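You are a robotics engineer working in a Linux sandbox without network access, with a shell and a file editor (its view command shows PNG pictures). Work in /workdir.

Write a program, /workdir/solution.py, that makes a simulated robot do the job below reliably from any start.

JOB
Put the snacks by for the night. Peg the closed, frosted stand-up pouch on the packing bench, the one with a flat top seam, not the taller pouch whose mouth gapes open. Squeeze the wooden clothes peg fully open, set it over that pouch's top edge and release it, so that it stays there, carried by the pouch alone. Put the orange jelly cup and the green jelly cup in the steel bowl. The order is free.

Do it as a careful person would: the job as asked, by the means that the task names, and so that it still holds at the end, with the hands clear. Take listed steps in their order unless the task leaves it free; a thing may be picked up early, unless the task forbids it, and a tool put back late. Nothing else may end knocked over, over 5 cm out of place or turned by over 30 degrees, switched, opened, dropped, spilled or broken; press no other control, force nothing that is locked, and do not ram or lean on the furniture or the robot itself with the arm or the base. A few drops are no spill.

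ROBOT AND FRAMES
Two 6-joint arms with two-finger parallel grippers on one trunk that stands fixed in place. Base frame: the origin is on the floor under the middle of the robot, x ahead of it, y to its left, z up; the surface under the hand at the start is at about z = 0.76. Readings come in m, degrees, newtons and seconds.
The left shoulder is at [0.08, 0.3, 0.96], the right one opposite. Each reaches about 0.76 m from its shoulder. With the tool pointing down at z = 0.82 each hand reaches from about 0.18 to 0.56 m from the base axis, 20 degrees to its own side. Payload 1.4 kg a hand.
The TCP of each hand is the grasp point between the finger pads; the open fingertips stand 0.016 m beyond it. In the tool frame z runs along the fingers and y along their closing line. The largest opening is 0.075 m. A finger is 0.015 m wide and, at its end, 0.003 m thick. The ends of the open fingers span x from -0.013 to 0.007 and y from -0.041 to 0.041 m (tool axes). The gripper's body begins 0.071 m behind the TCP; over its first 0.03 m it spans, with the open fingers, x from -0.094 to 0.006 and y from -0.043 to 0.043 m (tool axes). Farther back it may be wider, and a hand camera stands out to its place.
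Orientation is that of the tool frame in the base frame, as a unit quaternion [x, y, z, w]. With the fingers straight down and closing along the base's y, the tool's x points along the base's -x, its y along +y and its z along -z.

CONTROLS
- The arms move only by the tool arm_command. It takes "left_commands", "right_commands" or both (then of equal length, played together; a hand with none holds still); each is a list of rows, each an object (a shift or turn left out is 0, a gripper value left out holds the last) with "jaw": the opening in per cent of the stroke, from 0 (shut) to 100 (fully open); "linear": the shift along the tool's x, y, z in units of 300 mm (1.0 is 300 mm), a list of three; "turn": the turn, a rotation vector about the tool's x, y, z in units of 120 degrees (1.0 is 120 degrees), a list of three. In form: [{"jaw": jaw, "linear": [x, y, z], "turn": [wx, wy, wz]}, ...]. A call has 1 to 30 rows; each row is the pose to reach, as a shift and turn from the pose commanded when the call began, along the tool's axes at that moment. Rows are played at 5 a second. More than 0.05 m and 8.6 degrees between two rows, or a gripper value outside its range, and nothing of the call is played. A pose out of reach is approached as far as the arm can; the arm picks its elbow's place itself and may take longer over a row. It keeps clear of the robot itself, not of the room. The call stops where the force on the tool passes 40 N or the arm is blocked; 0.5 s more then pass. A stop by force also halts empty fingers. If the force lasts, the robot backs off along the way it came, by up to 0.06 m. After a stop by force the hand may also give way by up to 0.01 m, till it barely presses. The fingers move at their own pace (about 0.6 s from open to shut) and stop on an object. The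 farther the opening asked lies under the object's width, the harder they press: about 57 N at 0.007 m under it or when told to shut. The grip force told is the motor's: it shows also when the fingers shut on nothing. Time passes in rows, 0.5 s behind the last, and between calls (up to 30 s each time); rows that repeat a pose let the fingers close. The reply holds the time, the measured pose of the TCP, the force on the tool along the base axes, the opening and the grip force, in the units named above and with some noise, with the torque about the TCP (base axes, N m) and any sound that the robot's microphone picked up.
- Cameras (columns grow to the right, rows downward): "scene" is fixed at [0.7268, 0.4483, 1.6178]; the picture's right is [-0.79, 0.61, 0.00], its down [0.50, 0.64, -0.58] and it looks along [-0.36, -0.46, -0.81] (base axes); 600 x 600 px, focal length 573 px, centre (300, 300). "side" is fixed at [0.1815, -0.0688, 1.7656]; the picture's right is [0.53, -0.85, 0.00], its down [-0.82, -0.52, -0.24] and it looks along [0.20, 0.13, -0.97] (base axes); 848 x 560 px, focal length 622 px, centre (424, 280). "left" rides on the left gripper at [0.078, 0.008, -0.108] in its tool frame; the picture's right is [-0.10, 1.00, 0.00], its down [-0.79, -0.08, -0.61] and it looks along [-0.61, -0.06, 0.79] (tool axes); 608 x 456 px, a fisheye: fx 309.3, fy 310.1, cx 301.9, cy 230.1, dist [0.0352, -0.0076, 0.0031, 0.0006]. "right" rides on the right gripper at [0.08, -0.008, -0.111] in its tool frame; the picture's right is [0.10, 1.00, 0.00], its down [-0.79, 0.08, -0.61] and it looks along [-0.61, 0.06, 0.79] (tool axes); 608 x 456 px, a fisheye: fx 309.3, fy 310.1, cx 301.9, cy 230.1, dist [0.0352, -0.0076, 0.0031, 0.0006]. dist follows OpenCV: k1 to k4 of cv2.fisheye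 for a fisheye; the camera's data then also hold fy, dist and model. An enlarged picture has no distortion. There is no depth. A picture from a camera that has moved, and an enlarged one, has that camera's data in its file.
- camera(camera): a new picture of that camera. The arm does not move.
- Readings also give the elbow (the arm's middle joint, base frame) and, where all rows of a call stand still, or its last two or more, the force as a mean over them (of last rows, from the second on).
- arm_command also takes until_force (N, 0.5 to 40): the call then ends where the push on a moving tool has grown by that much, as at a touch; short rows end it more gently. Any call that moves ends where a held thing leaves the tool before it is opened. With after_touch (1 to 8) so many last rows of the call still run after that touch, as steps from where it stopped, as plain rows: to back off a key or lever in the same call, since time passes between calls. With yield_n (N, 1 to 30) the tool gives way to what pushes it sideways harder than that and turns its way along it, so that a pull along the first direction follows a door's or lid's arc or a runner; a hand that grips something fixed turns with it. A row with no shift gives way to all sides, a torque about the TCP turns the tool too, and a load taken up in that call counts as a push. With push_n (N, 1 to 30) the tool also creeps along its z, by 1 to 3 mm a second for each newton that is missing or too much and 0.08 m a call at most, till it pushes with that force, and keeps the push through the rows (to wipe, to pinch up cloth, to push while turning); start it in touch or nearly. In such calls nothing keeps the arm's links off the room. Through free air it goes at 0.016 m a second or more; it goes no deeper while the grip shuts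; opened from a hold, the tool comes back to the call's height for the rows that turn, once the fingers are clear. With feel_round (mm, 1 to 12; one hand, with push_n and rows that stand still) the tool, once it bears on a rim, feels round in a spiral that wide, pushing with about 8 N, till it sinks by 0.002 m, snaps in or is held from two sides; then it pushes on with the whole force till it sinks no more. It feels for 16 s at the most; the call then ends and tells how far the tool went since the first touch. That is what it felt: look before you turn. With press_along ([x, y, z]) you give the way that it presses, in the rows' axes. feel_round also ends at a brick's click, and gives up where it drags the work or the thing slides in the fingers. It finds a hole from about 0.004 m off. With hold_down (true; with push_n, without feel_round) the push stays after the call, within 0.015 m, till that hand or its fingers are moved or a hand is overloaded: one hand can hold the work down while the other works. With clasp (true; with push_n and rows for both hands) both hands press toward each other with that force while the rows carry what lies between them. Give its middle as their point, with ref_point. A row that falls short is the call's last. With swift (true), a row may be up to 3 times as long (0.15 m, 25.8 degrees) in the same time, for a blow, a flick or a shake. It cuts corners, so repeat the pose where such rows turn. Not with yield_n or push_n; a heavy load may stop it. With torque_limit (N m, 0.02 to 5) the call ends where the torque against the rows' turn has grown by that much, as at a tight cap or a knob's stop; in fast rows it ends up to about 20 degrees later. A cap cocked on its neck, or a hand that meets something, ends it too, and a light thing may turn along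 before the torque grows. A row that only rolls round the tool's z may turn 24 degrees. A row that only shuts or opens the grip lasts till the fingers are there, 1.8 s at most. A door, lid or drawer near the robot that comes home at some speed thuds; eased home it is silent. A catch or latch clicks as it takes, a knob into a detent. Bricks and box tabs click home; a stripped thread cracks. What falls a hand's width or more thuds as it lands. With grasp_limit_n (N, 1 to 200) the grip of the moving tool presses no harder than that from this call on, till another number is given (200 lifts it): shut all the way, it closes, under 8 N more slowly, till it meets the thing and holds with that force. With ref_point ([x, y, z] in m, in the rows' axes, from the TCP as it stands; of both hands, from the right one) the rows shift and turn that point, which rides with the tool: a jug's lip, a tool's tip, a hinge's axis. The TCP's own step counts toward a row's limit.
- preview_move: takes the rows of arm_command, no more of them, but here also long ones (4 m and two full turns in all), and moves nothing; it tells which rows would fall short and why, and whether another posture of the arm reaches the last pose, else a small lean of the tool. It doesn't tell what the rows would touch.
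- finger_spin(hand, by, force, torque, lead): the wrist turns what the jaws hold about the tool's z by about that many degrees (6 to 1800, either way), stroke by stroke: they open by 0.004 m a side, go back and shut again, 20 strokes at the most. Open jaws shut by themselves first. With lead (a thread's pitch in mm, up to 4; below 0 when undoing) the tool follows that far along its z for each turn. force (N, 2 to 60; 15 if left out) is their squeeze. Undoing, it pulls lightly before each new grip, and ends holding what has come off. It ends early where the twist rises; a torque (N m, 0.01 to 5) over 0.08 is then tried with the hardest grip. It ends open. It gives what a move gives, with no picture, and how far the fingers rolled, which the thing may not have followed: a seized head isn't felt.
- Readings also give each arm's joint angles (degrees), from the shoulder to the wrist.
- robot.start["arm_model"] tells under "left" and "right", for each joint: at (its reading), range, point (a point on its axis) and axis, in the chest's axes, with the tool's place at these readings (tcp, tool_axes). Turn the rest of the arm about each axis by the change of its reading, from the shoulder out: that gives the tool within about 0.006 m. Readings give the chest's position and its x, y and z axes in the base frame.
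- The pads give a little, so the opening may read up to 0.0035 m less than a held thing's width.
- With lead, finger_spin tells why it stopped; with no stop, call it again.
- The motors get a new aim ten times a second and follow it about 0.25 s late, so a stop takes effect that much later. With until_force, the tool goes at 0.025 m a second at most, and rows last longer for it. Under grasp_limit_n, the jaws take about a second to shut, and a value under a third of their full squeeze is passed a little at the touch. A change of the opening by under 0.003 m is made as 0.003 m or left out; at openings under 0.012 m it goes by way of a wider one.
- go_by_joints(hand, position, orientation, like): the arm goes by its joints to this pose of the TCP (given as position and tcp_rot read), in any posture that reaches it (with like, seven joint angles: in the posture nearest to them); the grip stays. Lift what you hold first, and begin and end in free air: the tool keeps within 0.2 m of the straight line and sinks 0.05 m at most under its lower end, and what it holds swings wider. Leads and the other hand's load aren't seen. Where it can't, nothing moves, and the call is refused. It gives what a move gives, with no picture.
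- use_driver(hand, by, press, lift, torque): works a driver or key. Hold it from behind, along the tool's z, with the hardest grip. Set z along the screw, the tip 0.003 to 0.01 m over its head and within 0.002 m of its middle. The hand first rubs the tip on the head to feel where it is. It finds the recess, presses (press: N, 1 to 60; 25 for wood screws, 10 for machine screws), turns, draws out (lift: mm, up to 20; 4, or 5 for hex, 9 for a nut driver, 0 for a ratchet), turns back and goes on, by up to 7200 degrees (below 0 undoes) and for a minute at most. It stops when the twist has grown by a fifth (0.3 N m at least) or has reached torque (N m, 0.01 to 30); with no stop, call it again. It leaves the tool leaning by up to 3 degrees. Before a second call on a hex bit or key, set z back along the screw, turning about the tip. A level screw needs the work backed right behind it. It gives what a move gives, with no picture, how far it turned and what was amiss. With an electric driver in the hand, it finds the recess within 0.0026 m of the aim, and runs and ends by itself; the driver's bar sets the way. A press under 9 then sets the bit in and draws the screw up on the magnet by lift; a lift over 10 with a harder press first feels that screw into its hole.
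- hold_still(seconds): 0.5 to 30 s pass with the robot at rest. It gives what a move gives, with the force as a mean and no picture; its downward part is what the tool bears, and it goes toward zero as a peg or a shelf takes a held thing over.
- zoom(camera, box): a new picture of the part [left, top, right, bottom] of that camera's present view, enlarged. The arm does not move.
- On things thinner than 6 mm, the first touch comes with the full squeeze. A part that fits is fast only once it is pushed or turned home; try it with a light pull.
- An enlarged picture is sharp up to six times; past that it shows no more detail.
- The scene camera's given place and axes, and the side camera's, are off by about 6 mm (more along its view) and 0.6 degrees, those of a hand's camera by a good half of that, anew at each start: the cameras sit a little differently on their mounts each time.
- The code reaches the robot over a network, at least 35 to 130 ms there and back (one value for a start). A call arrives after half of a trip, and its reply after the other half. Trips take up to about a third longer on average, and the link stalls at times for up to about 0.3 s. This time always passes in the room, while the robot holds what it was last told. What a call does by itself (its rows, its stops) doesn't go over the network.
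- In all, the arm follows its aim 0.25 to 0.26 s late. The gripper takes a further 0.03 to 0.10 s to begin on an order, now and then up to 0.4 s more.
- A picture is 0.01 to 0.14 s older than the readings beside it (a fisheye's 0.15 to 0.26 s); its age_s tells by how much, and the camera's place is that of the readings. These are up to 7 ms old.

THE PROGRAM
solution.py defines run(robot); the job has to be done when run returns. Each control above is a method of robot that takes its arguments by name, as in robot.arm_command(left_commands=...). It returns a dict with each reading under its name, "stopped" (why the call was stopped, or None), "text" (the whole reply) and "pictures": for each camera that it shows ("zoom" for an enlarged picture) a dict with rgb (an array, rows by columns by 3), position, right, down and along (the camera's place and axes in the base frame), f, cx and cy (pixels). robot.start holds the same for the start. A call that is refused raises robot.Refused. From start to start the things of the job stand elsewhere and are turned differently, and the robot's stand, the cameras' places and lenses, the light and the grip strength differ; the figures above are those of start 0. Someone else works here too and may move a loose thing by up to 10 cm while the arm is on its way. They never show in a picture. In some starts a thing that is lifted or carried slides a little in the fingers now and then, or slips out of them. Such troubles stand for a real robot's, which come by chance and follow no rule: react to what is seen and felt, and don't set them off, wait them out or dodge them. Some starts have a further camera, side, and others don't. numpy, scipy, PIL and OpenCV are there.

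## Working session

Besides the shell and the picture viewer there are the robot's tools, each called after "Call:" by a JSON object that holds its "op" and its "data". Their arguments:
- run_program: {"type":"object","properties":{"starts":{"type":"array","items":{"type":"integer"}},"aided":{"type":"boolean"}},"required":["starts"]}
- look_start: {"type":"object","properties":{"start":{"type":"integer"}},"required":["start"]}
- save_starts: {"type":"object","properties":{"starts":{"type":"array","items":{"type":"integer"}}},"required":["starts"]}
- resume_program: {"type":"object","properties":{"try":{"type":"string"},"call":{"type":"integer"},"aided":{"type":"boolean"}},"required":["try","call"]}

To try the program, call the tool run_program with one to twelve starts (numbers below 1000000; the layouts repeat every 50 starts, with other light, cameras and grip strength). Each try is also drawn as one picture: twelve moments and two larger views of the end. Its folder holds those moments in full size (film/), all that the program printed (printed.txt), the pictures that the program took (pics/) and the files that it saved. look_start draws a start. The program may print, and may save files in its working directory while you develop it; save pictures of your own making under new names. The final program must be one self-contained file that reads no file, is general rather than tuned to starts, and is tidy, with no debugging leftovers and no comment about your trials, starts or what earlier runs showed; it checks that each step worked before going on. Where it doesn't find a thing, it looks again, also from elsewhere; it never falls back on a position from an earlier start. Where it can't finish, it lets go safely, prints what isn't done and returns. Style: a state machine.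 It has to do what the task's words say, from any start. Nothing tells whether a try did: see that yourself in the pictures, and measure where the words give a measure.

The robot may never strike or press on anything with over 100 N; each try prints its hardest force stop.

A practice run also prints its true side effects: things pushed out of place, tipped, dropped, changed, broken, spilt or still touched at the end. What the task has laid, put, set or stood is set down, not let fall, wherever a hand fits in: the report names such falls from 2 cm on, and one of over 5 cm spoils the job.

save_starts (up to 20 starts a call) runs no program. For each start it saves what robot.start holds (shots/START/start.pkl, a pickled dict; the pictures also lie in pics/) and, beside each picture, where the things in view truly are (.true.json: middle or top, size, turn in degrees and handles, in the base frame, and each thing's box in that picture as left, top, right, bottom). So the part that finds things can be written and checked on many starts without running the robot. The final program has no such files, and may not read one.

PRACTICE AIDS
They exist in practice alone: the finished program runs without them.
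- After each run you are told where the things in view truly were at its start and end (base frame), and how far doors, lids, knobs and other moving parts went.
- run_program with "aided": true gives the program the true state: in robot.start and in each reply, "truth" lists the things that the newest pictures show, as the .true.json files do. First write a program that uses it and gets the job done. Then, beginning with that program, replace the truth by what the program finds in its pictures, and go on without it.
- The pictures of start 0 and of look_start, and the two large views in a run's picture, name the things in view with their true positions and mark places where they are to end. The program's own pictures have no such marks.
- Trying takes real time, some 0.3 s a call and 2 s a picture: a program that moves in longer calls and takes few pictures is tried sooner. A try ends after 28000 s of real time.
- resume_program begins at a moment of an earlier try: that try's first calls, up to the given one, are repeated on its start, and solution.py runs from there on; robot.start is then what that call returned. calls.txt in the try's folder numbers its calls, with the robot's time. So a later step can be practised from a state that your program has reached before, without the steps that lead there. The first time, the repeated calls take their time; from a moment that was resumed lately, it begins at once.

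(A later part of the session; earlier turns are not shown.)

```bash
cd /workdir && ls && ls runs | tail -5 && cat runs/009_start0/log.txt | head -300
```

```text
__pycache__
build.sh
dev.py
kin.py
lab.py
mont.py
pics
rings.pkl
runs
shots
show.py
solution.py
src
start0
t1.py
t10.py
t11.py
t12.py
t13.py
t2.py
t3.py
t4.py
t5.py
t6.py
t7.py
t8.py
t9.py
truth.py
v
007_start4
007_start7
008_start0
008_start1
009_start0
[0] t=0.0 PREPARE ['green', 'orange', 'peg'] None
  [1] calibrate [ 7.1 -1.1 -9. ]
  [3] calibrate [-0.6  0.4  0.8]
  [4] #1 right bowl q=0.97 at [624.4 -46.6 852.4] err [-3.6 -0.6  2.4] yaw -6.2 ttilt 0 intool [-171.2  300.2  264.2] up [-0.1 -0.7 57.3]
  [4] #2 right bowl q=0.91 at [626.9 -38.7 844.8] err [-1.1  7.3 -5.2] yaw -6.1 ttilt 0 intool [-170.8  308.3  272. ] up [ 0.5 -0.2 57.3]
[4] t=5.5 CHOOSE ['green', 'orange', 'peg'] None
  [5] #3 side bowl q=0.97 at [624.2 -46.6 852.7] err [-3.8 -0.6  2.7] yaw -6.4 ttilt 0
  [6] #4 side pouch q=1.00 at [475.3 109.2 863.9] err [-3.7 -1.8 -0.6] yaw 0.2 ttilt 0
  [7] #5 side green q=1.00 at [ 387.7 -117.8  760.2] err [-1.3 -2.8  0.2] yaw 42.0 ttilt 0
  [8] #6 side orange q=0.90 at [458.8 328.2 759.2] err [-5.2 -1.8 -0.8] yaw 63.1 ttilt 0
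  [9] #7 side peg q=0.99 at [338.1  33.  763.9] err [-1.9 -3.  -2.1] yaw 0.4 ttilt 0
  [9] grasp left -0.05
  [9] grasp right -0.05
[9] t=5.5 TAKE ['green', 'orange', 'peg'] right
  [10] grip right (0.052,) -> 0.052 F=0.0
  [10] vantage right -0.23
  [12] #8 side bowl q=0.94 at [624.  -46.7 853. ] err [-4.  -0.7  3. ] yaw -6.5 ttilt 0
  [13] #9 side pouch q=1.00 at [475.3 109.3 863.7] err [-3.7 -1.7 -0.8] yaw 0.2 ttilt 0
  [14] #10 side green q=1.00 at [ 387.8 -117.8  759.9] err [-1.2 -2.8 -0.1] yaw 42.0 ttilt 0
  [15] #11 side orange q=0.90 at [458.8 328.2 759.2] err [-5.2 -1.8 -0.8] yaw 63.1 ttilt 0
  [16] #12 side peg q=0.99 at [338.1  33.  763.8] err [-1.9 -3.  -2.2] yaw 0.4 ttilt 0
  [18] #13 right green q=0.96 at [ 380.5 -121.   756.6] err [-8.5 -6.  -3.4] yaw 41.8 ttilt 0 intool [ 43.8   0.6 210.7] up [-2.4 -0.7 57.2]
  [18] grasp right -0.05
  [20] #14 right green q=0.98 at [ 388.8 -119.6  752.2] err [-0.2 -4.6 -7.8] yaw 42.9 ttilt 0 intool [-4.5 -4.2 79.4] up [-0.8 -0.7 57.3]
  [20] #15 right green q=0.98 at [ 388.8 -119.6  752.2] err [-0.2 -4.6 -7.8] yaw 42.9 ttilt 0 intool [-4.5 -4.2 79.4] up [-0.8 -0.7 57.3]
  [21] line right left [-3.3 -0.8 -0.6  0.1 -0.4 -0. ] F=[-2.5, -1.1, 1.8] w=0.052
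  [22] line right left [-0.4 -0.3 -0.4  0.   0.   0. ] F=[-2.9, -0.1, 0.9] w=0.052
  [23] #16 right green q=0.89 at [ 391.6 -119.5  753.4] err [ 2.6 -4.5 -6.6] yaw 39.8 ttilt 0 intool [ 0.5 -1.7 41.6] up [-0.7 -0.5 57.3]
  [23] #17 right green q=0.89 at [ 391.6 -119.5  753.4] err [ 2.6 -4.5 -6.6] yaw 39.8 ttilt 0 intool [ 0.5 -1.7 41.6] up [-0.7 -0.5 57.3]
  [24] line right left [0.5 0.3 1.  0.  0.  0. ] F=[-4.2, -0.9, 0.7] w=0.052
  [25] #18 right green q=0.89 at [ 392.1 -118.9  753.8] err [ 3.1 -3.9 -6.2] yaw 42.0 ttilt 0 intool [ 3.2  0.3 23.2] up [-0.7 -0.2 57.3]
  [25] #19 right green q=0.89 at [ 392.1 -118.9  753.8] err [ 3.1 -3.9 -6.2] yaw 42.0 ttilt 0 intool [ 3.2  0.3 23.2] up [-0.7 -0.2 57.3]
  [26] grip right (0, 18) -> 0.027 F=15.9
  [27] line right left [-2.8  0.4 -1.5  0.  -0.5 -0. ] F=[-0.2, 0.5, -3.2] w=0.027
[27] t=26.5 PUT_IN_BOWL ['green', 'orange', 'peg'] right
  [27] into_bowl right -2.38
  [29] #20 right bowl q=0.80 at [630.4 -51.  844.5] err [ 2.4 -5.  -5.5] yaw -6.9 ttilt 0 intool [ 7.4 22.6 67.4] up [-2.   0.1 57.3]
  [29] into_bowl right -2.44
  [30] line right left [ 0.4  1.1  1.3 -0.   0.2  0.1] F=[-5.9, -1.6, -0.3] w=0.027
  [31] line right left [-2.8 -2.1 -2.   0.3 -0.3  0.2] F=[-0.4, 1.0, 1.6] w=0.026
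  [32] line right left [-3.5 -2.1 -3.   0.3 -0.6  0.1] F=[-6.8, -3.6, -0.3] w=0.026
  [33] line right left [-2.1 -1.1 -2.6  0.2 -0.2 -0.2] F=[3.3, 1.6, -1.4] w=0.026
  [34] line right left [ 0.1 -0.8  3.   0.1 -0.1 -0.1] F=[-2.5, -1.3, 0.7] w=0.026
  [35] line right left [-2.2 -1.2 -1.2  0.3 -0.4 -0.2] F=[-3.1, -0.4, 1.1] w=0.026
  [36] grip right (0.044,) -> 0.044 F=0.1
  [37] line right left [-5.9 -3.  -5.8  0.5 -0.7 -0.1] F=[-0.3, -0.4, -1.8] w=0.044
  [38] line right left [-0.7  0.4  0.1 -0.2  0.1 -0.1] F=[-0.2, 0.0, -2.0] w=0.044
  [39] line right left [-1.1  0.5 -0.2 -0.1  0.  -0. ] F=[-0.3, 0.1, -2.1] w=0.044
[41] t=51.6 CHOOSE ['orange', 'peg'] right
  [42] #21 side bowl q=0.96 at [630.7 -50.8 852.5] err [ 2.7 -4.8  2.5] yaw -6.4 ttilt 0
  [43] #22 side pouch q=1.00 at [481.8 105.1 863.7] err [ 2.8 -5.9 -0.8] yaw 0.1 ttilt 0
  [44] #23 side orange q=0.89 at [465.2 323.9 759.2] err [ 1.2 -6.1 -0.8] yaw 63.1 ttilt 0
  [45] #24 side peg q=0.98 at [344.5  28.8 763.9] err [ 4.5 -7.2 -2.1] yaw 0.4 ttilt 0
  [45] grasp left -0.06
  [45] grasp right -inf
[45] t=51.6 TAKE ['orange', 'peg'] left
  [46] grip left (0.052,) -> 0.052 F=0.1
  [46] vantage left -0.20
  [48] #25 side bowl q=0.96 at [630.6 -50.8 852.6] err [ 2.6 -4.8  2.6] yaw -6.4 ttilt 0
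  [49] #26 side pouch q=1.00 at [481.7 105.  863.9] err [ 2.7 -6.  -0.6] yaw 0.2 ttilt 0
  [50] #27 side orange q=0.89 at [465.2 323.9 759.3] err [ 1.2 -6.1 -0.7] yaw 63.1 ttilt 0
  [51] #28 side peg q=0.99 at [344.5  28.8 764. ] err [ 4.5 -7.2 -2. ] yaw 0.4 ttilt 0
  [53] #29 left orange q=0.96 at [465.3 328.4 759.2] err [ 1.3 -1.6 -0.8] yaw 62.1 ttilt 0 intool [ 32.4   3.7 209.7] up [ 0.  -0.3 57.3]
  [53] grasp left -0.06
  [55] #30 left orange q=1.00 at [465.  331.1 759.1] err [ 1.   1.1 -0.9] yaw 63.6 ttilt 0 intool [ 2.2  3.3 68.4] up [ 0.9 -0.1 57.3]
  [55] #31 left orange q=1.00 at [465.  331.1 759.1] err [ 1.   1.1 -0.9] yaw 63.6 ttilt 0 intool [ 2.2  3.3 68.4] up [ 0.9 -0.1 57.3]
  [56] line left left [-3.8  1.6  0.2  0.2 -0.4 -0.2] F=[-0.7, -1.7, 1.3] w=0.052
  [57] line left left [-3.4 -0.7 -0.7 -0.4 -0.4  0.1] F=[-5.2, -1.1, 1.6] w=0.052
  [58] line left left [ 0.2 -0.2 -0.3 -0.   0.   0. ] F=[-2.6, 1.1, 0.6] w=0.052
  [59] #32 left orange q=1.00 at [465.  329.3 758.3] err [ 1.  -0.7 -1.7] yaw 63.4 ttilt 0 intool [ 3.3 -2.  42.8] up [ 1.1 -0.2 57.3]
  [59] #33 left orange q=1.00 at [465.  329.3 758.3] err [ 1.  -0.7 -1.7] yaw 63.4 ttilt 0 intool [ 3.3 -2.  42.8] up [ 1.1 -0.2 57.3]
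  [60] line left left [-0.6 -0.5  0.4 -0.1 -0.4 -0.1] F=[-3.8, 1.0, 1.5] w=0.052
  [61] #34 left orange q=0.97 at [465.7 329.6 757.9] err [ 1.7 -0.4 -2.1] yaw 63.9 ttilt 0 intool [ 1.4 -0.1 23.6] up [ 1.8 -0.3 57.3]
  [61] #35 left orange q=0.97 at [465.7 329.6 757.9] err [ 1.7 -0.4 -2.1] yaw 63.9 ttilt 0 intool [ 1.4 -0.1 23.6] up [ 1.8 -0.3 57.3]
  [62] grip left (0, 18) -> 0.0262 F=15.8
  [63] line left left [-4.2  0.8 -2.3 -0.1 -0.6  0. ] F=[0.5, 0.9, -2.2] w=0.0262
  [63] into_bowl left -inf
[63] t=71.7 RELAY ['orange', 'peg'] left
  [63] onto_bench left 1.70
  [66] line left left [-2.5  0.2  0.6  0.  -0.4 -0. ] F=[-0.6, 0.2, 1.4] w=0.0262
  [67] line left left [-4.5  0.1 -3.7  0.1 -0.8  0. ] F=[-3.9, 4.4, -0.1] w=0.0262
  [68] line left left [-0.9 -0.3 -3.6  0.  -0.  -0.1] F=[2.6, -3.1, -0.7] w=0.0262
  [69] line left left [-0.7 -0.2 -0.6 -0.2  0.1 -0. ] F=[1.0, -1.4, -1.9] w=0.0262
  [70] line left left [ 1.   0.3  4.  -0.1  0.2  0.1] F=[-0.7, 1.7, 2.3] w=0.0262
  [71] grip left (0.052,) -> 0.0522 F=0.1
  [72] line left left [-3.2 -0.5 -4.9 -0.  -0.5  0.2] F=[1.3, -0.4, -2.2] w=0.0522
[73] t=96.6 CHOOSE ['orange', 'peg'] left
  [74] #36 side bowl q=0.96 at [631.1 -45.1 852.8] err [3.1 0.9 2.8] yaw -6.4 ttilt 0
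  [75] #37 side pouch q=1.00 at [482.  110.6 864.6] err [ 3.  -0.4  0.1] yaw 0.2 ttilt 0
  [76] #38 side orange q=0.96 at [426.3 -65.8 760.2] err [ 5.3 -0.8  0.2] yaw 103.3 ttilt 0
  [77] #39 side peg q=0.99 at [345.   34.5 763.8] err [ 5.  -1.5 -2.2] yaw 0.4 ttilt 0
  [77] grasp left -0.09
  [77] grasp right -0.12
[77] t=96.6 TAKE ['orange', 'peg'] right
  [78] grip right (0.052,) -> 0.052 F=0.0
  [78] vantage right -0.31
  [80] #40 side bowl q=0.62 at [631.8 -44.5 851.3] err [3.8 1.5 1.3] yaw -5.7 ttilt 0
  [81] #41 side pouch q=1.00 at [482.  110.6 864.7] err [ 3.  -0.4  0.2] yaw 0.2 ttilt 0
  [82] #42 side orange q=0.95 at [426.3 -65.8 760.3] err [ 5.3 -0.8  0.3] yaw 102.5 ttilt 0
  [83] #43 side peg q=0.99 at [345.   34.5 763.8] err [ 5.  -1.5 -2.2] yaw 0.4 ttilt 0
  [85] #44 right orange q=0.99 at [412.8 -72.8 757.1] err [-8.2 -7.8 -2.9] yaw 104.6 ttilt 0 intool [ 47.3  -4.5 208.7] up [-3.2 -1.6 57.2]
  [85] grasp right -0.11
  [87] #45 right orange q=1.00 at [421.1 -70.7 754.5] err [ 0.1 -5.7 -5.5] yaw 102.5 ttilt 0 intool [-5.5 -1.8 78.9] up [-1.1 -1.6 57.3]
  [87] #46 right orange q=1.00 at [421.1 -70.7 754.5] err [ 0.1 -5.7 -5.5] yaw 102.4 ttilt 0 intool [-5.5 -1.8 79. ] up [-1.1 -1.6 57.3]
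  [88] line right left [-0.2 -0.3 -0.7  0.   0.1 -0.1] F=[-3.7, -1.8, 0.6] w=0.052
  [89] #47 right orange q=1.00 at [423.8 -71.1 754.7] err [ 2.8 -6.1 -5.3] yaw 102.6 ttilt 0 intool [ 1.4 -2.1 42.2] up [-1.  -1.2 57.3]
  [89] #48 right orange q=1.00 at [423.8 -71.1 754.7] err [ 2.8 -6.1 -5.3] yaw 102.6 ttilt 0 intool [ 1.3 -2.1 42.2] up [-0.9 -1.2 57.3]
  [90] line right left [ 0.5 -0.2  0.9  0.1  0.2  0.1] F=[-7.2, -1.6, 1.7] w=0.052
  [91] #49 right orange q=0.98 at [424.8 -71.4 754.4] err [ 3.8 -6.4 -5.6] yaw 103.4 ttilt 0 intool [ 3.5 -1.1 23.7] up [-0.9 -0.9 57.3]
  [91] #50 right orange q=0.97 at [424.9 -71.4 754.4] err [ 3.9 -6.4 -5.6] yaw 103.3 ttilt 0 intool [ 3.5 -1.1 23.8] up [-0.9 -1.  57.3]
  [92] grip right (0, 18) -> 0.0262 F=15.7
  [93] line right left [-3.8  1.1 -3.1 -0.1 -0.6  0.1] F=[1.7, -0.5, -2.0] w=0.0262
[93] t=116.0 PUT_IN_BOWL ['orange', 'peg'] right
  [93] into_bowl right -3.29
  [95] #51 right bowl q=0.74 at [631.1 -52.7 843.4] err [ 3.1 -6.7 -6.6] yaw -5.9 ttilt 0 intool [15.5 25.6 63.3] up [-1.8 -1.1 57.3]
  [95] into_bowl right -3.29
  [96] line right left [-0.2  0.5 -0.5  0.  -0.1 -0. ] F=[-4.5, -1.5, 0.0] w=0.0262
  [97] line right left [ 1.7  0.7  1.4 -0.2 -0.   0. ] F=[-0.5, 1.4, 1.7] w=0.0262
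  [98] line right left [-1.7  1.3  1.  -0.  -0.1 -0.2] F=[0.1, 0.8, 1.5] w=0.0262
  [99] line right left [ 7.2  2.1  4.2 -0.5  1.4 -0.2] F=[-2.9, -0.7, 3.5] w=0.0262
  [100] grip right (0.044,) -> 0.0442 F=0.1
  [101] line right left [-3.  -1.3 -1.4  0.1 -0.5  0.2] F=[2.1, 1.0, -2.1] w=0.0442
  [102] line right left [-0.5 -0.3 -1.2  0.2  0.1 -0. ] F=[1.1, -1.3, -2.1] w=0.0442
  [103] line right left [-2.5 -1.8 -1.8  0.5 -0.3  0.1] F=[0.2, -0.9, -2.2] w=0.0442
[105] t=137.6 CHOOSE ['peg'] right
  [106] #52 side bowl q=0.96 at [630.3 -53.3 852.9] err [ 2.3 -7.3  2.9] yaw -6.4 ttilt 0
  [107] #53 side pouch q=1.00 at [481.4 102.5 864.1] err [ 2.4 -8.5 -0.4] yaw 0.2 ttilt 0
  [108] #54 side peg q=0.99 at [344.3  26.3 763.8] err [ 4.3 -9.7 -2.2] yaw 0.4 ttilt 0
  [108] onto_pouch left -0.75
  [108] onto_pouch left -1.25
  [108] onto_pouch left -1.88
  [108] onto_pouch left -2.25
  [108] onto_pouch left -2.25
  [108] onto_pouch right -2.77
  [108] onto_pouch right -2.09
  [108] onto_pouch right -1.88
  [108] onto_pouch right -2.25
  [108] onto_pouch right -2.25
  [108] grasp left -0.75
  [108] grasp right -2.15
[108] t=137.6 TAKE ['peg'] right
  [109] grip right (0.028,) -> 0.0283 F=0.0
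  [109] vantage right -2.89
  [111] #55 side bowl q=0.72 at [629.4 -53.5 853.6] err [ 1.4 -7.5  3.6] yaw -5.9 ttilt 0
  [112] #56 side pouch q=1.00 at [481.4 102.5 864.1] err [ 2.4 -8.5 -0.4] yaw 0.2 ttilt 0
  [113] #57 side peg q=0.99 at [344.2  26.3 764.1] err [ 4.2 -9.7 -1.9] yaw 0.4 ttilt 0
  [115] #58 right peg q=0.76 at [330.2  34.1 764.1] err [-9.8 -1.9 -1.9] yaw 0.8 ttilt 0 intool [-22.2   2.2 147.3] up [-0.5  2.  57.3]
  fork 0.303 side [-139.3 -159.9  176.1]
  [116] grasp right -2.10
  [118] #59 right peg q=0.86 at [344.6  27.6 765.8] err [ 4.6 -8.4 -0.2] yaw 1.2 ttilt 0 intool [ 25.5 -14.8  68.6] up [-3.6 -6.1 56.9]
  [118] #60 right peg q=0.86 at [344.6  27.6 765.8] err [ 4.6 -8.4 -0.2] yaw 1.2 ttilt 0 intool [ 25.5 -14.8  68.6] up [-3.6 -6.1 56.9]
  [119] line right left [-0.3 -1.  -0.6 -0.1 -0.2  0.3] F=[-0.2, 0.6, 1.7] w=0.0283
  [120] #61 right peg q=1.00 at [345.5  29.3 767.2] err [ 5.5 -6.7  1.2] yaw 1.3 ttilt 0 intool [17.6 -3.1 29.4] up [-2.5  1.1 57.2]
  [120] #62 right peg q=1.00 at [345.6  29.2 767.6] err [ 5.6 -6.8  1.6] yaw 1.0 ttilt 0 intool [17.7 -3.3 29. ] up [-2.9  0.  57.2]
  [121] line right left [-2.6 -3.4  2.7  0.3 -0.8  0.2] F=[-4.7, -4.1, 3.2] w=0.0283
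  [122] #63 right peg q=0.95 at [346.3  30.2 766.6] err [ 6.3 -5.8  0.6] yaw 0.9 ttilt 0 intool [15.8 -3.7 15.2] up [-2.9  1.1 57.2]
  [122] #64 right peg q=0.95 at [346.3  30.2 766.6] err [ 6.3 -5.8  0.6] yaw 0.9 ttilt 0 intool [15.8 -3.7 15.2] up [-2.9  1.1 57.2]
  [123] line right left [-3.6 -3.8  3.3  0.9 -0.7 -0.1] F=[-2.6, -1.0, 4.5] w=0.0283
  [124] #65 right peg q=0.95 at [346.2  30.2 767. ] err [ 6.2 -5.8  1. ] yaw 0.8 ttilt 0 intool [15.8 -3.7 14.7] up [-3.   1.2 57.2]
  [124] #66 right peg q=0.95 at [346.2  30.2 767. ] err [ 6.2 -5.8  1. ] yaw 0.8 ttilt 0 intool [15.8 -3.7 14.7] up [-3.   1.2 57.2]
  [125] line right left [-3.7 -3.7  2.8  1.  -0.8 -0. ] F=[-5.0, -5.1, 4.5] w=0.0285
  [126] grip right (0, 200) -> 0.009 F=57.1
  [127] line right left [-3.6  1.7 -3.4 -0.1 -0.6  0. ] F=[1.0, 1.7, -2.2] w=0.0092
[127] t=162.4 HAND_OVER ['peg'] right
  [130] grip left (0.026,) -> 0.0262 F=0.1
  [133] #67 left peg q=0.93 at [371.1   1.8 885.4] err [-0.9 -7.2 -1.6] yaw -2.1 ttilt 47 intool [ 8.5  5.4 86.7] up [-21.1  36.   39.3]
  [134] line left left [-0.4  0.1  0.8  0.  -0.1 -0. ] F=[-0.7, -0.5, 1.9] w=0.0262
  [135] #68 left peg q=0.91 at [372.9   3.9 886.4] err [ 0.9 -5.1  0.4] yaw -2.7 ttilt 47 intool [17.4 -0.3 67.4] up [-21.8  35.6  39.3]
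  [136] line left left [ 1.   4.4  0.6 -0.4 -0.1 -0.1] F=[-1.9, 1.7, -0.4] w=0.0262
  [137] line left left [ 0.6 -0.1 -0.7 -0.1  0.1 -0.2] F=[-1.5, 2.5, -0.3] w=0.0262
  [138] #69 left peg q=0.91 at [373.1   4.1 886.9] err [ 1.1 -4.9  0.9] yaw -3.5 ttilt 47 intool [16.3  0.1 43.1] up [-22.3  35.4  39.1]
  [139] line left left [-0.6  0.2  0.4 -0.3 -0.1  0.2] F=[-1.9, 2.5, 0.9] w=0.0262
  [140] #70 left peg q=0.91 at [373.7   3.9 886.8] err [ 1.7 -5.1  0.8] yaw -3.9 ttilt 47 intool [14.7  0.6 33.1] up [-22.6  35.3  39.1]
   SOUND ['heard: thud']
  [141] grip left (0,) -> 0.0055 F=56.7
  [142] grip right (0.03,) -> 0.03 F=0.0
  [143] line right left [ 0.6  4.4 -3.2 -0.5 -0.4 -0.6] F=[0.0, 0.6, -2.1] w=0.03
  [144] #71 left peg q=0.92 at [376.5   3.3 884.5] err [ 2.5 -5.7 -0.5] yaw -8.0 ttilt 51 intool [16.1 -0.9 36.1] up [-23.   35.5  38.6]
[145] t=195.2 SET_PEG ['peg'] left
  [146] #72 side bowl q=0.96 at [632.2 -49.4 853. ] err [ 4.2 -3.4  3. ] yaw -6.6 ttilt 0
  [147] #73 side pouch q=1.00 at [483.4 106.5 864.1] err [ 4.4 -4.5 -0.4] yaw 0.2 ttilt 0
  [147] onto_pouch left -0.75
  [150] #74 left pouch q=0.88 at [479.9 112.2 864.6] err [0.9 1.2 0.1] yaw -0.3 ttilt 0 intool [ 80.    5.1 160.8] up [-0.5  0.2 57.3]
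  [150] #75 left peg q=0.54 at [ 456.9  106.  1004.4] err [-0.1  5.  -2.6] yaw -55.7 ttilt 96 intool [18.3 -0.  33.2] up [-57.3   1.6  -0.1]
  [151] line left left [-1.  -0.8 -0.   0.2 -0.3  0.1] F=[3.0, -2.8, 1.5] w=0.0055
  [152] line left left [-0.3 -0.6 -1.4  0.1  0.  -0.1] F=[3.0, -2.7, 0.9] w=0.0055
  [153] line left left [-1.6 -1.1 -1.3  0.2 -0.2 -0.1] F=[0.2, -0.2, -0.1] w=0.0055
  [154] line left left [-1.   0.4 -0.  -0.3 -0.3 -0.1] F=[-1.2, 1.0, -2.4] w=0.0055
  [155] line left left [ 1.   0.7  0.3 -0.2  0.2  0.1] F=[-2.4, 1.9, -2.7] w=0.0055
  [156] #76 left pouch q=0.94 at [479.2 111.  865.7] err [0.2 0.  1.2] yaw -0.7 ttilt 0 intool [ 73.6  -1.9 120.8] up [-0.7 -0.2 57.3]
  [156] #77 left peg q=0.64 at [472.6 110.9 968.9] err [-0.4  3.9 -2.1] yaw -177.1 ttilt 96 intool [17.7 -0.6 33.8] up [-57.3  -0.2   0.6]
  [157] line left left [-0.2 -1.1  0.4  0.1 -0.1  0. ] F=[4.3, -1.5, 0.6] w=0.0055
  [158] line left left [-0.8  1.1  0.2 -0.1  0.1 -0. ] F=[5.6, -2.7, 2.5] w=0.0055
  [159] line left left [-1.2 -1.1 -0.6  0.1 -0.1  0. ] F=[-3.2, 1.3, -1.4] w=0.0055
  [160] line left left [-1.  -0.1 -0.2 -0.1 -0.1 -0.3] F=[-3.1, 2.2, -1.2] w=0.0055
  [161] line left left [ 0.3  0.3  0.5 -0.   0.1 -0.2] F=[-3.7, 2.3, -2.2] w=0.0055
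  [162] #78 left pouch q=1.00 at [478.3 111.  865.9] err [-0.7  0.   1.4] yaw -0.8 ttilt 0 intool [ 67.1  -1.2 116.4] up [-0.9 -0.4 57.3]
  [162] #79 left peg q=0.70 at [470.3 111.7 961.7] err [ 0.3  3.7 -3.3] yaw -47.7 ttilt 96 intool [17.9 -0.5 33.9] up [-57.3   0.9  -0.3]
   STOP stopped in row 6 (left hand): the held thing left the tool; the commanded pose is now the measured one
   SOUND ['heard: thud, thud']
  [163] line left left [-0.2 -0.6  1.4  0.5 -0.1 -0. ] F=[-1.3, 1.5, 1.8] w=0.0
   SOUND ['heard: thud']
  [165] grip left (0.03,) -> 0.03 F=0.0
  [166] line left left [-2.8  1.1 -3.9 -0.2 -0.5 -0.2] F=[0.3, 1.1, -3.4] w=0.03
[168] t=227.1 CHOOSE [] left
[168] t=227.1 CHECK [] left
done
```

```bash
cd /workdir && wc -l src/*.py && cat src/a_geometry.py src/b_vision.py
```

```text
  115 src/a_geometry.py
  336 src/b_vision.py
  193 src/c_arm.py
  229 src/d_plan.py
  361 src/e_job.py
   77 src/z_debug.py
 1311 total
"""Puts both jelly cups in the steel bowl and pegs the closed wafer-roll pouch.

Poses are 4 x 4 matrices in the base frame. Lengths are in metres, angles in degrees.
"""
import itertools

import cv2
import numpy as np
from scipy.ndimage import binary_fill_holes, map_coordinates
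from scipy.optimize import least_squares
from scipy.spatial.transform import Rotation

# ------------------------------------------------------------------ geometry

X, Y, Z = 0, 1, 2
UP = np.array([0.0, 0.0, 1.0])
norm, inverse = np.linalg.norm, np.linalg.inv


def pose(position, rotation=np.eye(3)):
    position = np.asarray(position, float)
    result = np.zeros(np.broadcast_shapes(position.shape[:-1], rotation.shape[:-2]) + (4, 4))
    result[..., :3, :3], result[..., :3, 3], result[..., 3, 3] = rotation, position, 1
    return result


def shift(x=0.0, y=0.0, z=0.0):
    return pose(np.stack(np.broadcast_arrays(x, y, z), -1))


def turn(axis, degrees):
    angle = np.radians(degrees)
    result = pose(np.zeros(np.shape(angle) + (3,)))
    i, j = (axis + 1) % 3, (axis + 2) % 3
    result[..., i, i] = result[..., j, j] = np.cos(angle)
    result[..., j, i], result[..., i, j] = np.sin(angle), -np.sin(angle)
    return result


def twist(step):
    """The pose for a shift (first three numbers) and a rotation vector (last three)."""
    return pose(step[:3], Rotation.from_rotvec(step[3:], degrees=True).as_matrix())


def untwist(frame):
    return np.r_[frame[:3, 3], Rotation.from_matrix(frame[:3, :3]).as_rotvec(degrees=True)]


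def at(frame):
    return frame[..., :3, 3]


def carry(frame, points):
    """Points given in a frame, expressed in that frame's parent."""
    return np.asarray(points) @ np.swapaxes(frame[..., :3, :3], -1, -2) + at(frame)[..., None, :]


def heading(frame):
    return np.degrees(np.arctan2(frame[1, X], frame[0, X]))


def level(frame, height):
    """The frame stood upright at a height, with its place and heading kept."""
    return shift(frame[X, 3], frame[Y, 3], height) @ turn(Z, heading(frame))


def apart(a, b):
    """The level distance between two poses."""
    return norm(at(a)[..., :2] - at(b)[..., :2], axis=-1)


def grid(*values):
    """All combinations of the values, one array for each argument."""
    return np.array(list(itertools.product(*values)), float).T


def circle(radius, height=0.0, count=36):
    return carry(turn(Z, np.arange(count) * 360 / count), [[radius, 0, height]])[:, 0]


# ------------------------------------------------------------------ the things of the job

BENCH = 0.76

# Jelly cup: stands on its flange. Origin in the middle of the flange.
CUP = [circle(0.0195, 0.0005),
       np.r_[circle(0.0145, 0.001), circle(0.012, 0.016), circle(0.007, 0.0225)]]

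# Bowl: part of a sphere with a flat bottom. Origin in the middle of the rim.
BOWL_RIM, BOWL_SPHERE, BOWL_HEIGHT, BOWL_DEPTH = 0.1, 0.094, 0.09, 0.087

# Peg: origin at the hinge, x toward the mouth, y along the hinge.
PEG_HALF, PEG_OPEN = np.array([0.036, 0.005, 0.006]), 12.0

# Closed pouch: origin amid the upper ends of its wafer rolls, x along the seam.
ROLLS_HEIGHT, SEAM_TOP, POUCH_HALF = 0.1045, 0.0555, np.array([0.065, 0.024, 0.08])
ROLL_ENDS = 0.001 * np.array([
    [-29.7, -12.5, -1.3], [-14.0, -11.7, -0.8], [0.3, -11.7, 0.0], [13.5, -10.7, -1.3],
    [32.0, -11.0, 1.3], [-38.0, 0.7, 0.1], [-21.2, -0.3, -0.3], [-8.6, 1.3, 0.7],
    [7.2, 0.4, 1.0], [23.2, -0.8, -1.3], [36.8, -1.2, -0.2], [-31.1, 11.5, -0.8],
    [-14.5, 11.3, 1.1], [0.1, 11.8, 0.2], [14.5, 10.5, 0.8], [29.4, 12.3, 0.7]])

# Heat sealer, only an obstacle: half size of its base, and its raised lever seen from there.
SEALER_HALF = np.array([0.16, 0.04, 0.04])
SEALER_LEVER = shift(-0.017, 0, 0.102) @ turn(Y, 20)


def peg_slats(opening=0.0):
    """The peg's two slats as convex pieces."""
    profile = [(0.036, 0), (0.036, 0.006), (-0.036, 0.006), (-0.036, 0.004), (0, 0)]
    slat = np.array([(x, y, z) for x, z in profile for y in (-0.005, 0.005)])
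    slat = carry(turn(Y, -opening / 2), slat)
    return [slat, slat * [1, 1, -1]]


# ------------------------------------------------------------------ seeing

COLOURS = {  # ranges of hue, saturation and value
    'green': ((118, 170), (0.42, 1), (0.12, 1)),
    'orange': ((12, 36), (0.42, 1), (0.12, 1)),
    'wood': ((30, 55), (0.21, 0.8), (0.12, 1)),
    'rolls': ((62, 116), (0.25, 1), (0.15, 1)),
    'teal': ((165, 195), (0.25, 0.7), (0.2, 1)),
    'bench': ((196, 216), (0.33, 1), (0.2, 1)),
    'grey': ((0, 360), (0, 0.3), (0, 1)),
}
BENCH_BLUE = np.array([0.59, 1.0, 1.26])


class Lens:
    """A camera's place and projection."""

    def __init__(self, picture):
        self.data = picture
        self.size = np.array(picture['rgb'].shape[1::-1])
        self.frame = pose(picture['position'], np.stack([picture[k] for k in ('right', 'down', 'along')], 1))

    def project(self, points):
        local = (np.asarray(points) - at(self.frame)) @ self.frame[:3, :3]
        radius = norm(local[..., :2], axis=-1, keepdims=True) + 1e-12
        angle = np.minimum(np.arctan2(radius, local[..., 2:]), 1.5)
        if self.data.get('model') == 'fisheye':
            spread = angle * np.polyval([*self.data['dist'][::-1], 1], angle ** 2)
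        else:
            spread = np.tan(angle)
        focal = [self.data['f'], self.data.get('fy', self.data['f'])]
        centre = [self.data['cx'] - 0.5, self.data['cy'] - 0.5]
        return local[..., :2] / radius * spread * focal + centre

    def scale(self, point):
        """Pixels per metre at a point."""
        return self.data['f'] / norm(point - at(self.frame))

    def shows(self, points):
        pixels = self.project(points)
        return ((pixels > 1) & (pixels < self.size - 2)).all(-1)


class View(Lens):
    """A picture with its camera."""

    def __init__(self, picture, gain=1.0):
        super().__init__(picture)
        self.rgb = cv2.GaussianBlur(np.float32(picture['rgb'] * gain / 255), (0, 0), 0.7).clip(0, 1)
        self.hsv = cv2.cvtColor(self.rgb, cv2.COLOR_RGB2HSV)

    def read(self, image, points):
        """The image's values where the points appear, zero outside the picture."""
        pixels = np.moveaxis(self.project(points), -1, 0)[::-1]
        return map_coordinates(image, pixels, np.float32, order=1)

    def flatten(self, image, frame, half, step):
        """The image laid onto a square in the frame's xy plane."""
        ticks = np.arange(-round(half / step), round(half / step) + 1) * step
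        x, y = np.meshgrid(ticks, ticks)
        return self.read(image, carry(frame, np.stack([x, y, 0 * x], -1)))

    def colour(self, name):
        low, high = np.array(COLOURS[name], float).T
        return cv2.inRange(self.hsv, low, high) // 255


def white_balance(picture):
    """Gains that bring the bench's blue close to its usual hue."""
    view = View(picture)
    blue = view.rgb[cv2.inRange(view.hsv, (185, 0.3, 0.35), (225, 0.8, 1)) > 0]
    if len(blue) < 1000:
        return np.ones(3)
    blue = np.median(blue, 0)
    return (BENCH_BLUE * blue[1] / blue) ** 0.85


def disc(radius):
    return cv2.getStructuringElement(cv2.MORPH_ELLIPSE, (2 * int(round(radius)) + 1,) * 2)


def grow(mask, pixels):
    return cv2.dilate(mask.astype(np.uint8), disc(pixels))


def blobs(view, colour, height, around, half, step=0.001):
    """Patches of a colour on a level plane, as (pose, length, width, area)."""
    plane = shift(around[0], around[1], height)
    flat = (view.flatten(view.colour(colour), plane, half, step) > 0.5).astype(np.uint8)
    flat = cv2.morphologyEx(flat, cv2.MORPH_CLOSE, np.ones((3, 3)))
    for contour in cv2.findContours(flat, cv2.RETR_EXTERNAL, cv2.CHAIN_APPROX_SIMPLE)[0]:
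        (column, row), sides, angle = cv2.minAreaRect(contour)
        place = plane @ shift(column * step - half, row * step - half)
        yield (place @ turn(Z, angle + 90 * (sides[1] > sides[0])), max(sides) * step,
               min(sides) * step, cv2.contourArea(contour) * step ** 2)


def outline(view, pieces, frame, spacing):
    """Points, in the body's frame, on the outline of a body made of convex pieces."""
    flats = [view.project(carry(frame, piece)).astype(np.float32) for piece in pieces]
    hulls = [cv2.convexHull(flat, returnPoints=False)[:, 0] for flat in flats]
    result = []
    for k, (piece, hull) in enumerate(zip(pieces, hulls)):
        points = np.concatenate([np.linspace(a, b, int(norm(b - a) / spacing) + 1, endpoint=False)
                                 for a, b in zip(piece[hull], piece[np.roll(hull, 1)])])
        others = [flats[j][hulls[j]] for j in range(len(pieces)) if j != k]
        result += [point for point, pixel in zip(points, view.project(carry(frame, points)))
                   if all(cv2.pointPolygonTest(other, tuple(pixel), True) < -1 for other in others)]
    return np.array(result)


def soften(errors):
    """Residuals whose squares grow only slowly for outliers."""
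    return np.sign(errors) * np.sqrt(np.log1p(errors ** 2))


def refine(residuals, start):
    """Least squares on parameters that are counted in their own standard deviations."""
    def total(x):
        return np.r_[residuals(x), x]

    def slope(x):
        return np.stack([(total(x + d) - total(x - d)) / 0.02 for d in 0.01 * np.eye(len(x))], 1)

    return least_squares(total, start, slope, method='lm', max_nfev=25).x


def fit_outline(view, mask, hidden, pieces, guess, doubt, grain=0.0004):
    """Moves a body until its outline lies on the mask's edge.

    doubt: how far the guess may be off, as a twist in the body's frame.
    Returns the pose and the share of the outline that agrees with the picture.
    """
    mask = mask.astype(np.uint8)
    edge = (cv2.distanceTransform(1 - mask, cv2.DIST_L2, 0) - cv2.distanceTransform(mask, cv2.DIST_L2, 0)
            + mask - 0.5) / view.scale(at(guess))
    grain = max(grain, 0.8 / view.scale(at(guess)))
    step, doubt = np.zeros(6), np.array(doubt, float)
    for tolerance in (8 * grain, 3 * grain, grain, grain):
        frame = guess @ twist(step * doubt)
        every = outline(view, pieces, frame, 3 * grain)
        placed = carry(frame, every)
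        points = every[view.shows(placed) & (view.read(hidden, placed) < 0.5)]
        if len(points) < 12:
            return guess, 0.0

        def errors(step):
            return view.read(edge, carry(guess @ twist(step * doubt), points))

        step = refine(lambda step: 12 / np.sqrt(len(points)) * soften(errors(step) / tolerance), step)
    agreeing = np.sum(abs(errors(step)) < 2 * grain)
    return guess @ twist(step * doubt), agreeing / max(len(points), 0.5 * len(every))


def rough_cups(view, colour, around, half):
    """Patches that may be the cup, those with bare bench around them first."""
    cups = [pose([*at(place)[:2], BENCH]) for place, length, width, area
            in blobs(view, colour, BENCH + 0.008, around, half)
            if 0.02 < length < 0.06 and width > 0.014 and area > 0.0002]
    middle = grid(*[np.linspace(-0.012, 0.012, 7)] * 2, [0.012]).T
    cups = [cup for cup in cups if np.percentile(view.read(view.hsv[..., 1], carry(cup, middle)), 85) > 0.58]
    return sorted(cups, key=lambda cup: -view.read(view.colour('bench'), carry(cup, circle(0.04))).mean())


def rough_pegs(view, around, half):
    return [place for place, length, width, area in blobs(view, 'wood', BENCH + 0.006, around, half)
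            if 0.048 < length < 0.095 and 0.006 < width < 0.028 and area > 0.55 * length * width]


def rough_pouches(view, around, half):
    return [pose([*at(place)[:2], BENCH + ROLLS_HEIGHT]) for place, length, width, area
            in blobs(view, 'rolls', BENCH + 0.065, around, half, 0.002) if area > 0.0012 and length < 0.25]


def rough_bowls(view, around, half, step=0.004):
    """The circle on the rim's level that is grey inside and coloured outside."""
    plane = shift(around[0], around[1], BENCH + BOWL_HEIGHT)
    grey, wide = view.colour('grey'), half + 0.12
    inside, outside = (view.flatten(image, plane, wide, step) for image in (grey, 1 - grey))
    count, middle = round(half / step), len(inside) // 2

    def window(image, point):
        column, row = middle + np.round(point[:2] / step).astype(int)
        return image[row - count:row + count + 1, column - count:column + count + 1]

    votes = np.mean([window(inside, 0.92 * point) * window(outside, 1.08 * point)
                     for point in circle(BOWL_RIM)], 0)
    row, column = np.unravel_index(votes.argmax(), votes.shape)
    return [plane @ shift((column - count) * step, (row - count) * step)] if votes.max() > 0.35 else []


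def find_sealer(views):
    """The middle of the sealer's teal base, or None."""
    base = SEALER_HALF * grid(np.linspace(-1, 1, 12), (-1, 0, 1), (-1, 0, 1)).T
    lever = carry(SEALER_LEVER, grid(np.linspace(-0.05, 0.15, 10), (-0.015, 0, 0.015), (-0.01, 0.01)).T)
    x, y = grid(np.arange(0.5, 1.0, 0.01), np.arange(-0.7, 0.0, 0.01))
    places = shift(x, y, BENCH + SEALER_HALF[Z])
    points = carry(places, np.r_[base, lever])
    votes = sum(view.read(view.colour('teal') - view.colour('bench').astype(np.float32), points).mean(1)
                for view in views)
    return places[votes.argmax()] if votes.max() > 0.1 else None


def fit_cup(view, colour, guess, doubt):
    scale = view.scale(at(guess))
    near = np.zeros(view.rgb.shape[:2], np.uint8)
    cv2.circle(near, np.int32(view.project(at(guess) + 0.008 * UP)), int(0.03 * scale), 1, -1)
    body = cv2.morphologyEx(view.colour(colour) & near, cv2.MORPH_CLOSE, disc(0.002 * scale))
    body = binary_fill_holes(body)
    near = grow(body, 0.004 * scale)
    mask = binary_fill_holes(body | near & (view.rgb[..., 0] > 0.62 * view.rgb[..., 2]))
    return fit_outline(view, mask, 0 * near, CUP, guess, doubt, 0.0005)


def fit_bowl(view, guess, doubt):
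    grey = cv2.morphologyEx(view.colour('grey'), cv2.MORPH_CLOSE, disc(0.004 * view.scale(at(guess))))
    return fit_outline(view, grey, 0 * grey, [circle(BOWL_RIM, count=72)], guess, doubt, 0.0015)


def wood_masks(view, scale):
    """Where the peg is, and where something dark may hide it."""
    wood = cv2.morphologyEx(view.colour('wood'), cv2.MORPH_OPEN, disc(0.0003 * scale))
    wood = binary_fill_holes(grow(wood, 2) & (view.rgb[..., 0] > 0.95 * view.rgb[..., 2]))
    return wood, cv2.erode(np.uint8(~wood & (view.hsv[..., 2] < 0.4)), disc(0.0007 * scale))


def fit_peg(view, guess, doubt, opening=0.0):
    wood, hidden = wood_masks(view, view.scale(at(guess)))
    return fit_outline(view, wood, hidden, peg_slats(opening), guess, doubt, 0.0003)


def fork_evidence(view, peg):
    """Above zero if the gap between the peg's tails shows at its -x end, below if at its +x end."""
    facing = np.sign(carry(inverse(peg), [at(view.frame)])[0, Y]) * PEG_HALF[Y]

    def shade(along, across):
        points = grid(along, [facing], across).T
        return np.log(view.read(view.rgb[..., 0], carry(peg, points)) + 0.05)

    oddness = []
    for end in (-1, 1):
        wood = np.median(shade(end * np.linspace(0.006, 0.014, 9), (-0.004, -0.003, 0.003, 0.004)))
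        gap = shade(end * np.linspace(0.02, 0.034, 15), (-0.002, -0.0015, -0.001, 0.001, 0.0015, 0.002))
        oddness.append(np.mean(abs(gap - wood)))
    return oddness[0] - oddness[1]


def match_peg(view, guess, reach, opening=0.0):
    """Slides the peg across the line of sight to where it covers the most wood."""
    scale = view.scale(at(guess))
    wood, hidden = wood_masks(view, scale)
    score = np.where(wood, 1, np.where(hidden, 0, -1)).astype(np.float32)
    best = -np.inf, guess
    ticks = np.arange(-reach, reach + 1e-6, 0.0015)
    moves = grid(ticks, ticks, [0]).T @ view.frame[:3, :3].T
    for angle in (-8, -4, 0, 4, 8):
        turned = guess @ turn(Y, angle)
        inside = np.concatenate([(slat[:, None] + slat[None]).reshape(-1, 3) / 2 for slat in peg_slats(opening)])
        inside = 0.8 * inside + 0.2 * inside * [1, 0, 1]
        outside = grid(np.linspace(-0.04, 0.04, 11), [0], (-0.012, 0.012)).T
        outside = np.r_[outside, grid((-0.042, 0.042), [0], np.linspace(-0.005, 0.005, 5)).T]
        votes = sum(sign * view.read(score, carry(turned, points) + moves[:, None]).mean(1)
                    for sign, points in ((1, inside), (-0.6, outside)))
        if votes.max() > best[0]:
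            best = votes.max(), pose(moves[votes.argmax()]) @ turned
    return best[1]


def find_fingertips(view, tool, width):
    """Where the corners of both fingertips appear, near where they should be; or None."""
    blue, green, red = view.rgb[..., 2], view.rgb[..., 1], view.rgb[..., 0]
    brightness = view.hsv[..., 2] + 3 * np.maximum(np.maximum(red, green) - blue - 0.04, 0)
    half, step, tips = 0.016, 0.0001, []
    for side in (-1, 1):
        plane = tool @ shift(0.006, side * (width / 2 + 0.0016), 0.016) @ turn(Y, -31)
        flat = view.flatten(brightness, plane, half, step)
        dark = np.uint8(flat < np.mean(np.percentile(flat, (2, 60))))
        labels = cv2.connectedComponents(cv2.morphologyEx(dark, cv2.MORPH_OPEN, disc(3)))[1]
        base = labels[:, 0][labels[:, 0] > 0]
        if not len(base):
            return None
        rows, columns = np.nonzero(labels == np.bincount(base).argmax())
        seen = np.array([columns.max(), rows[columns > columns.max() - 8].mean()]) * step - half
        tips.append((at(plane), at(plane @ shift(*seen))))
    return np.swapaxes(tips, 0, 1)


def ring_likeness(view, frame, half, step):
    """How much each spot of a square in the frame's xy plane looks like the end of a wafer roll."""
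    flat = view.flatten(view.rgb[..., 1] - 0.6 * view.rgb[..., 2], frame, half, step)
    ticks = np.arange(-round(0.006 / step), round(0.006 / step) + 1) * step
    radius = np.hypot(*np.meshgrid(ticks, ticks))
    hole, wall = radius < 0.0031, (radius > 0.0039) & (radius < 0.006)

    def mean(image, where):
        return cv2.filter2D(image, -1, np.float32(where / where.sum()))

    variance = np.maximum(mean(flat ** 2, hole | wall) - mean(flat, hole | wall) ** 2, 0)
    return (mean(flat, wall) - mean(flat, hole)) / (2.2 * np.sqrt(variance + 1.5e-4))


def match_pouch(view, guess, reach, headings, step=0.0005):
    """Slides and turns the pattern of roll ends around a guess to where it fits best."""
    likeness = cv2.dilate(ring_likeness(view, guess, reach + 0.045, step), disc(0.0012 / step))
    count, middle, best = round(reach / step), len(likeness) // 2, (-1, guess)
    for angle in headings:
        spots = middle + np.round(carry(turn(Z, angle), ROLL_ENDS)[:, :2] / step).astype(int)
        votes = sum(likeness[r - count:r + count + 1, c - count:c + count + 1] for c, r in spots) / len(spots)
        row, column = np.unravel_index(votes.argmax(), votes.shape)
        if votes.max() > best[0]:
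            best = votes.max(), guess @ shift((column - count) * step, (row - count) * step) @ turn(Z, angle)
    return best[1]


def fit_pouch(view, guess, doubt, step=0.0002):
    """Refines the pouch's pose on its roll ends; returns it and the share of them that agree."""
    x, doubt = np.zeros(6), np.array(doubt, float)
    for reach in (0.003, 0.002, 0.0015):
        frame, count, ends, spots = guess @ twist(x * doubt), round(reach / step), [], []
        for end in ROLL_ENDS:
            likeness = ring_likeness(view, frame @ pose(end), reach + 0.006, step)[30:-30, 30:-30]
            row, column = np.unravel_index(likeness.argmax(), likeness.shape)
            if likeness.max() > 0.5:
                ends.append(end)
                spots.append(end + [(column - count) * step, (row - count) * step, 0])
        if len(ends) < 5:
            return guess, 0.0
        pixels = view.project(carry(frame, spots))

        def errors(x):
            return (view.project(carry(guess @ twist(x * doubt), ends)) - pixels) / view.scale(at(guess))

        x = refine(lambda x: 4 * soften(errors(x).ravel() / (0.25 * reach)), x)
    return guess @ twist(x * doubt), np.sum(norm(errors(x), axis=1) < 0.0007) / len(ROLL_ENDS)
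```

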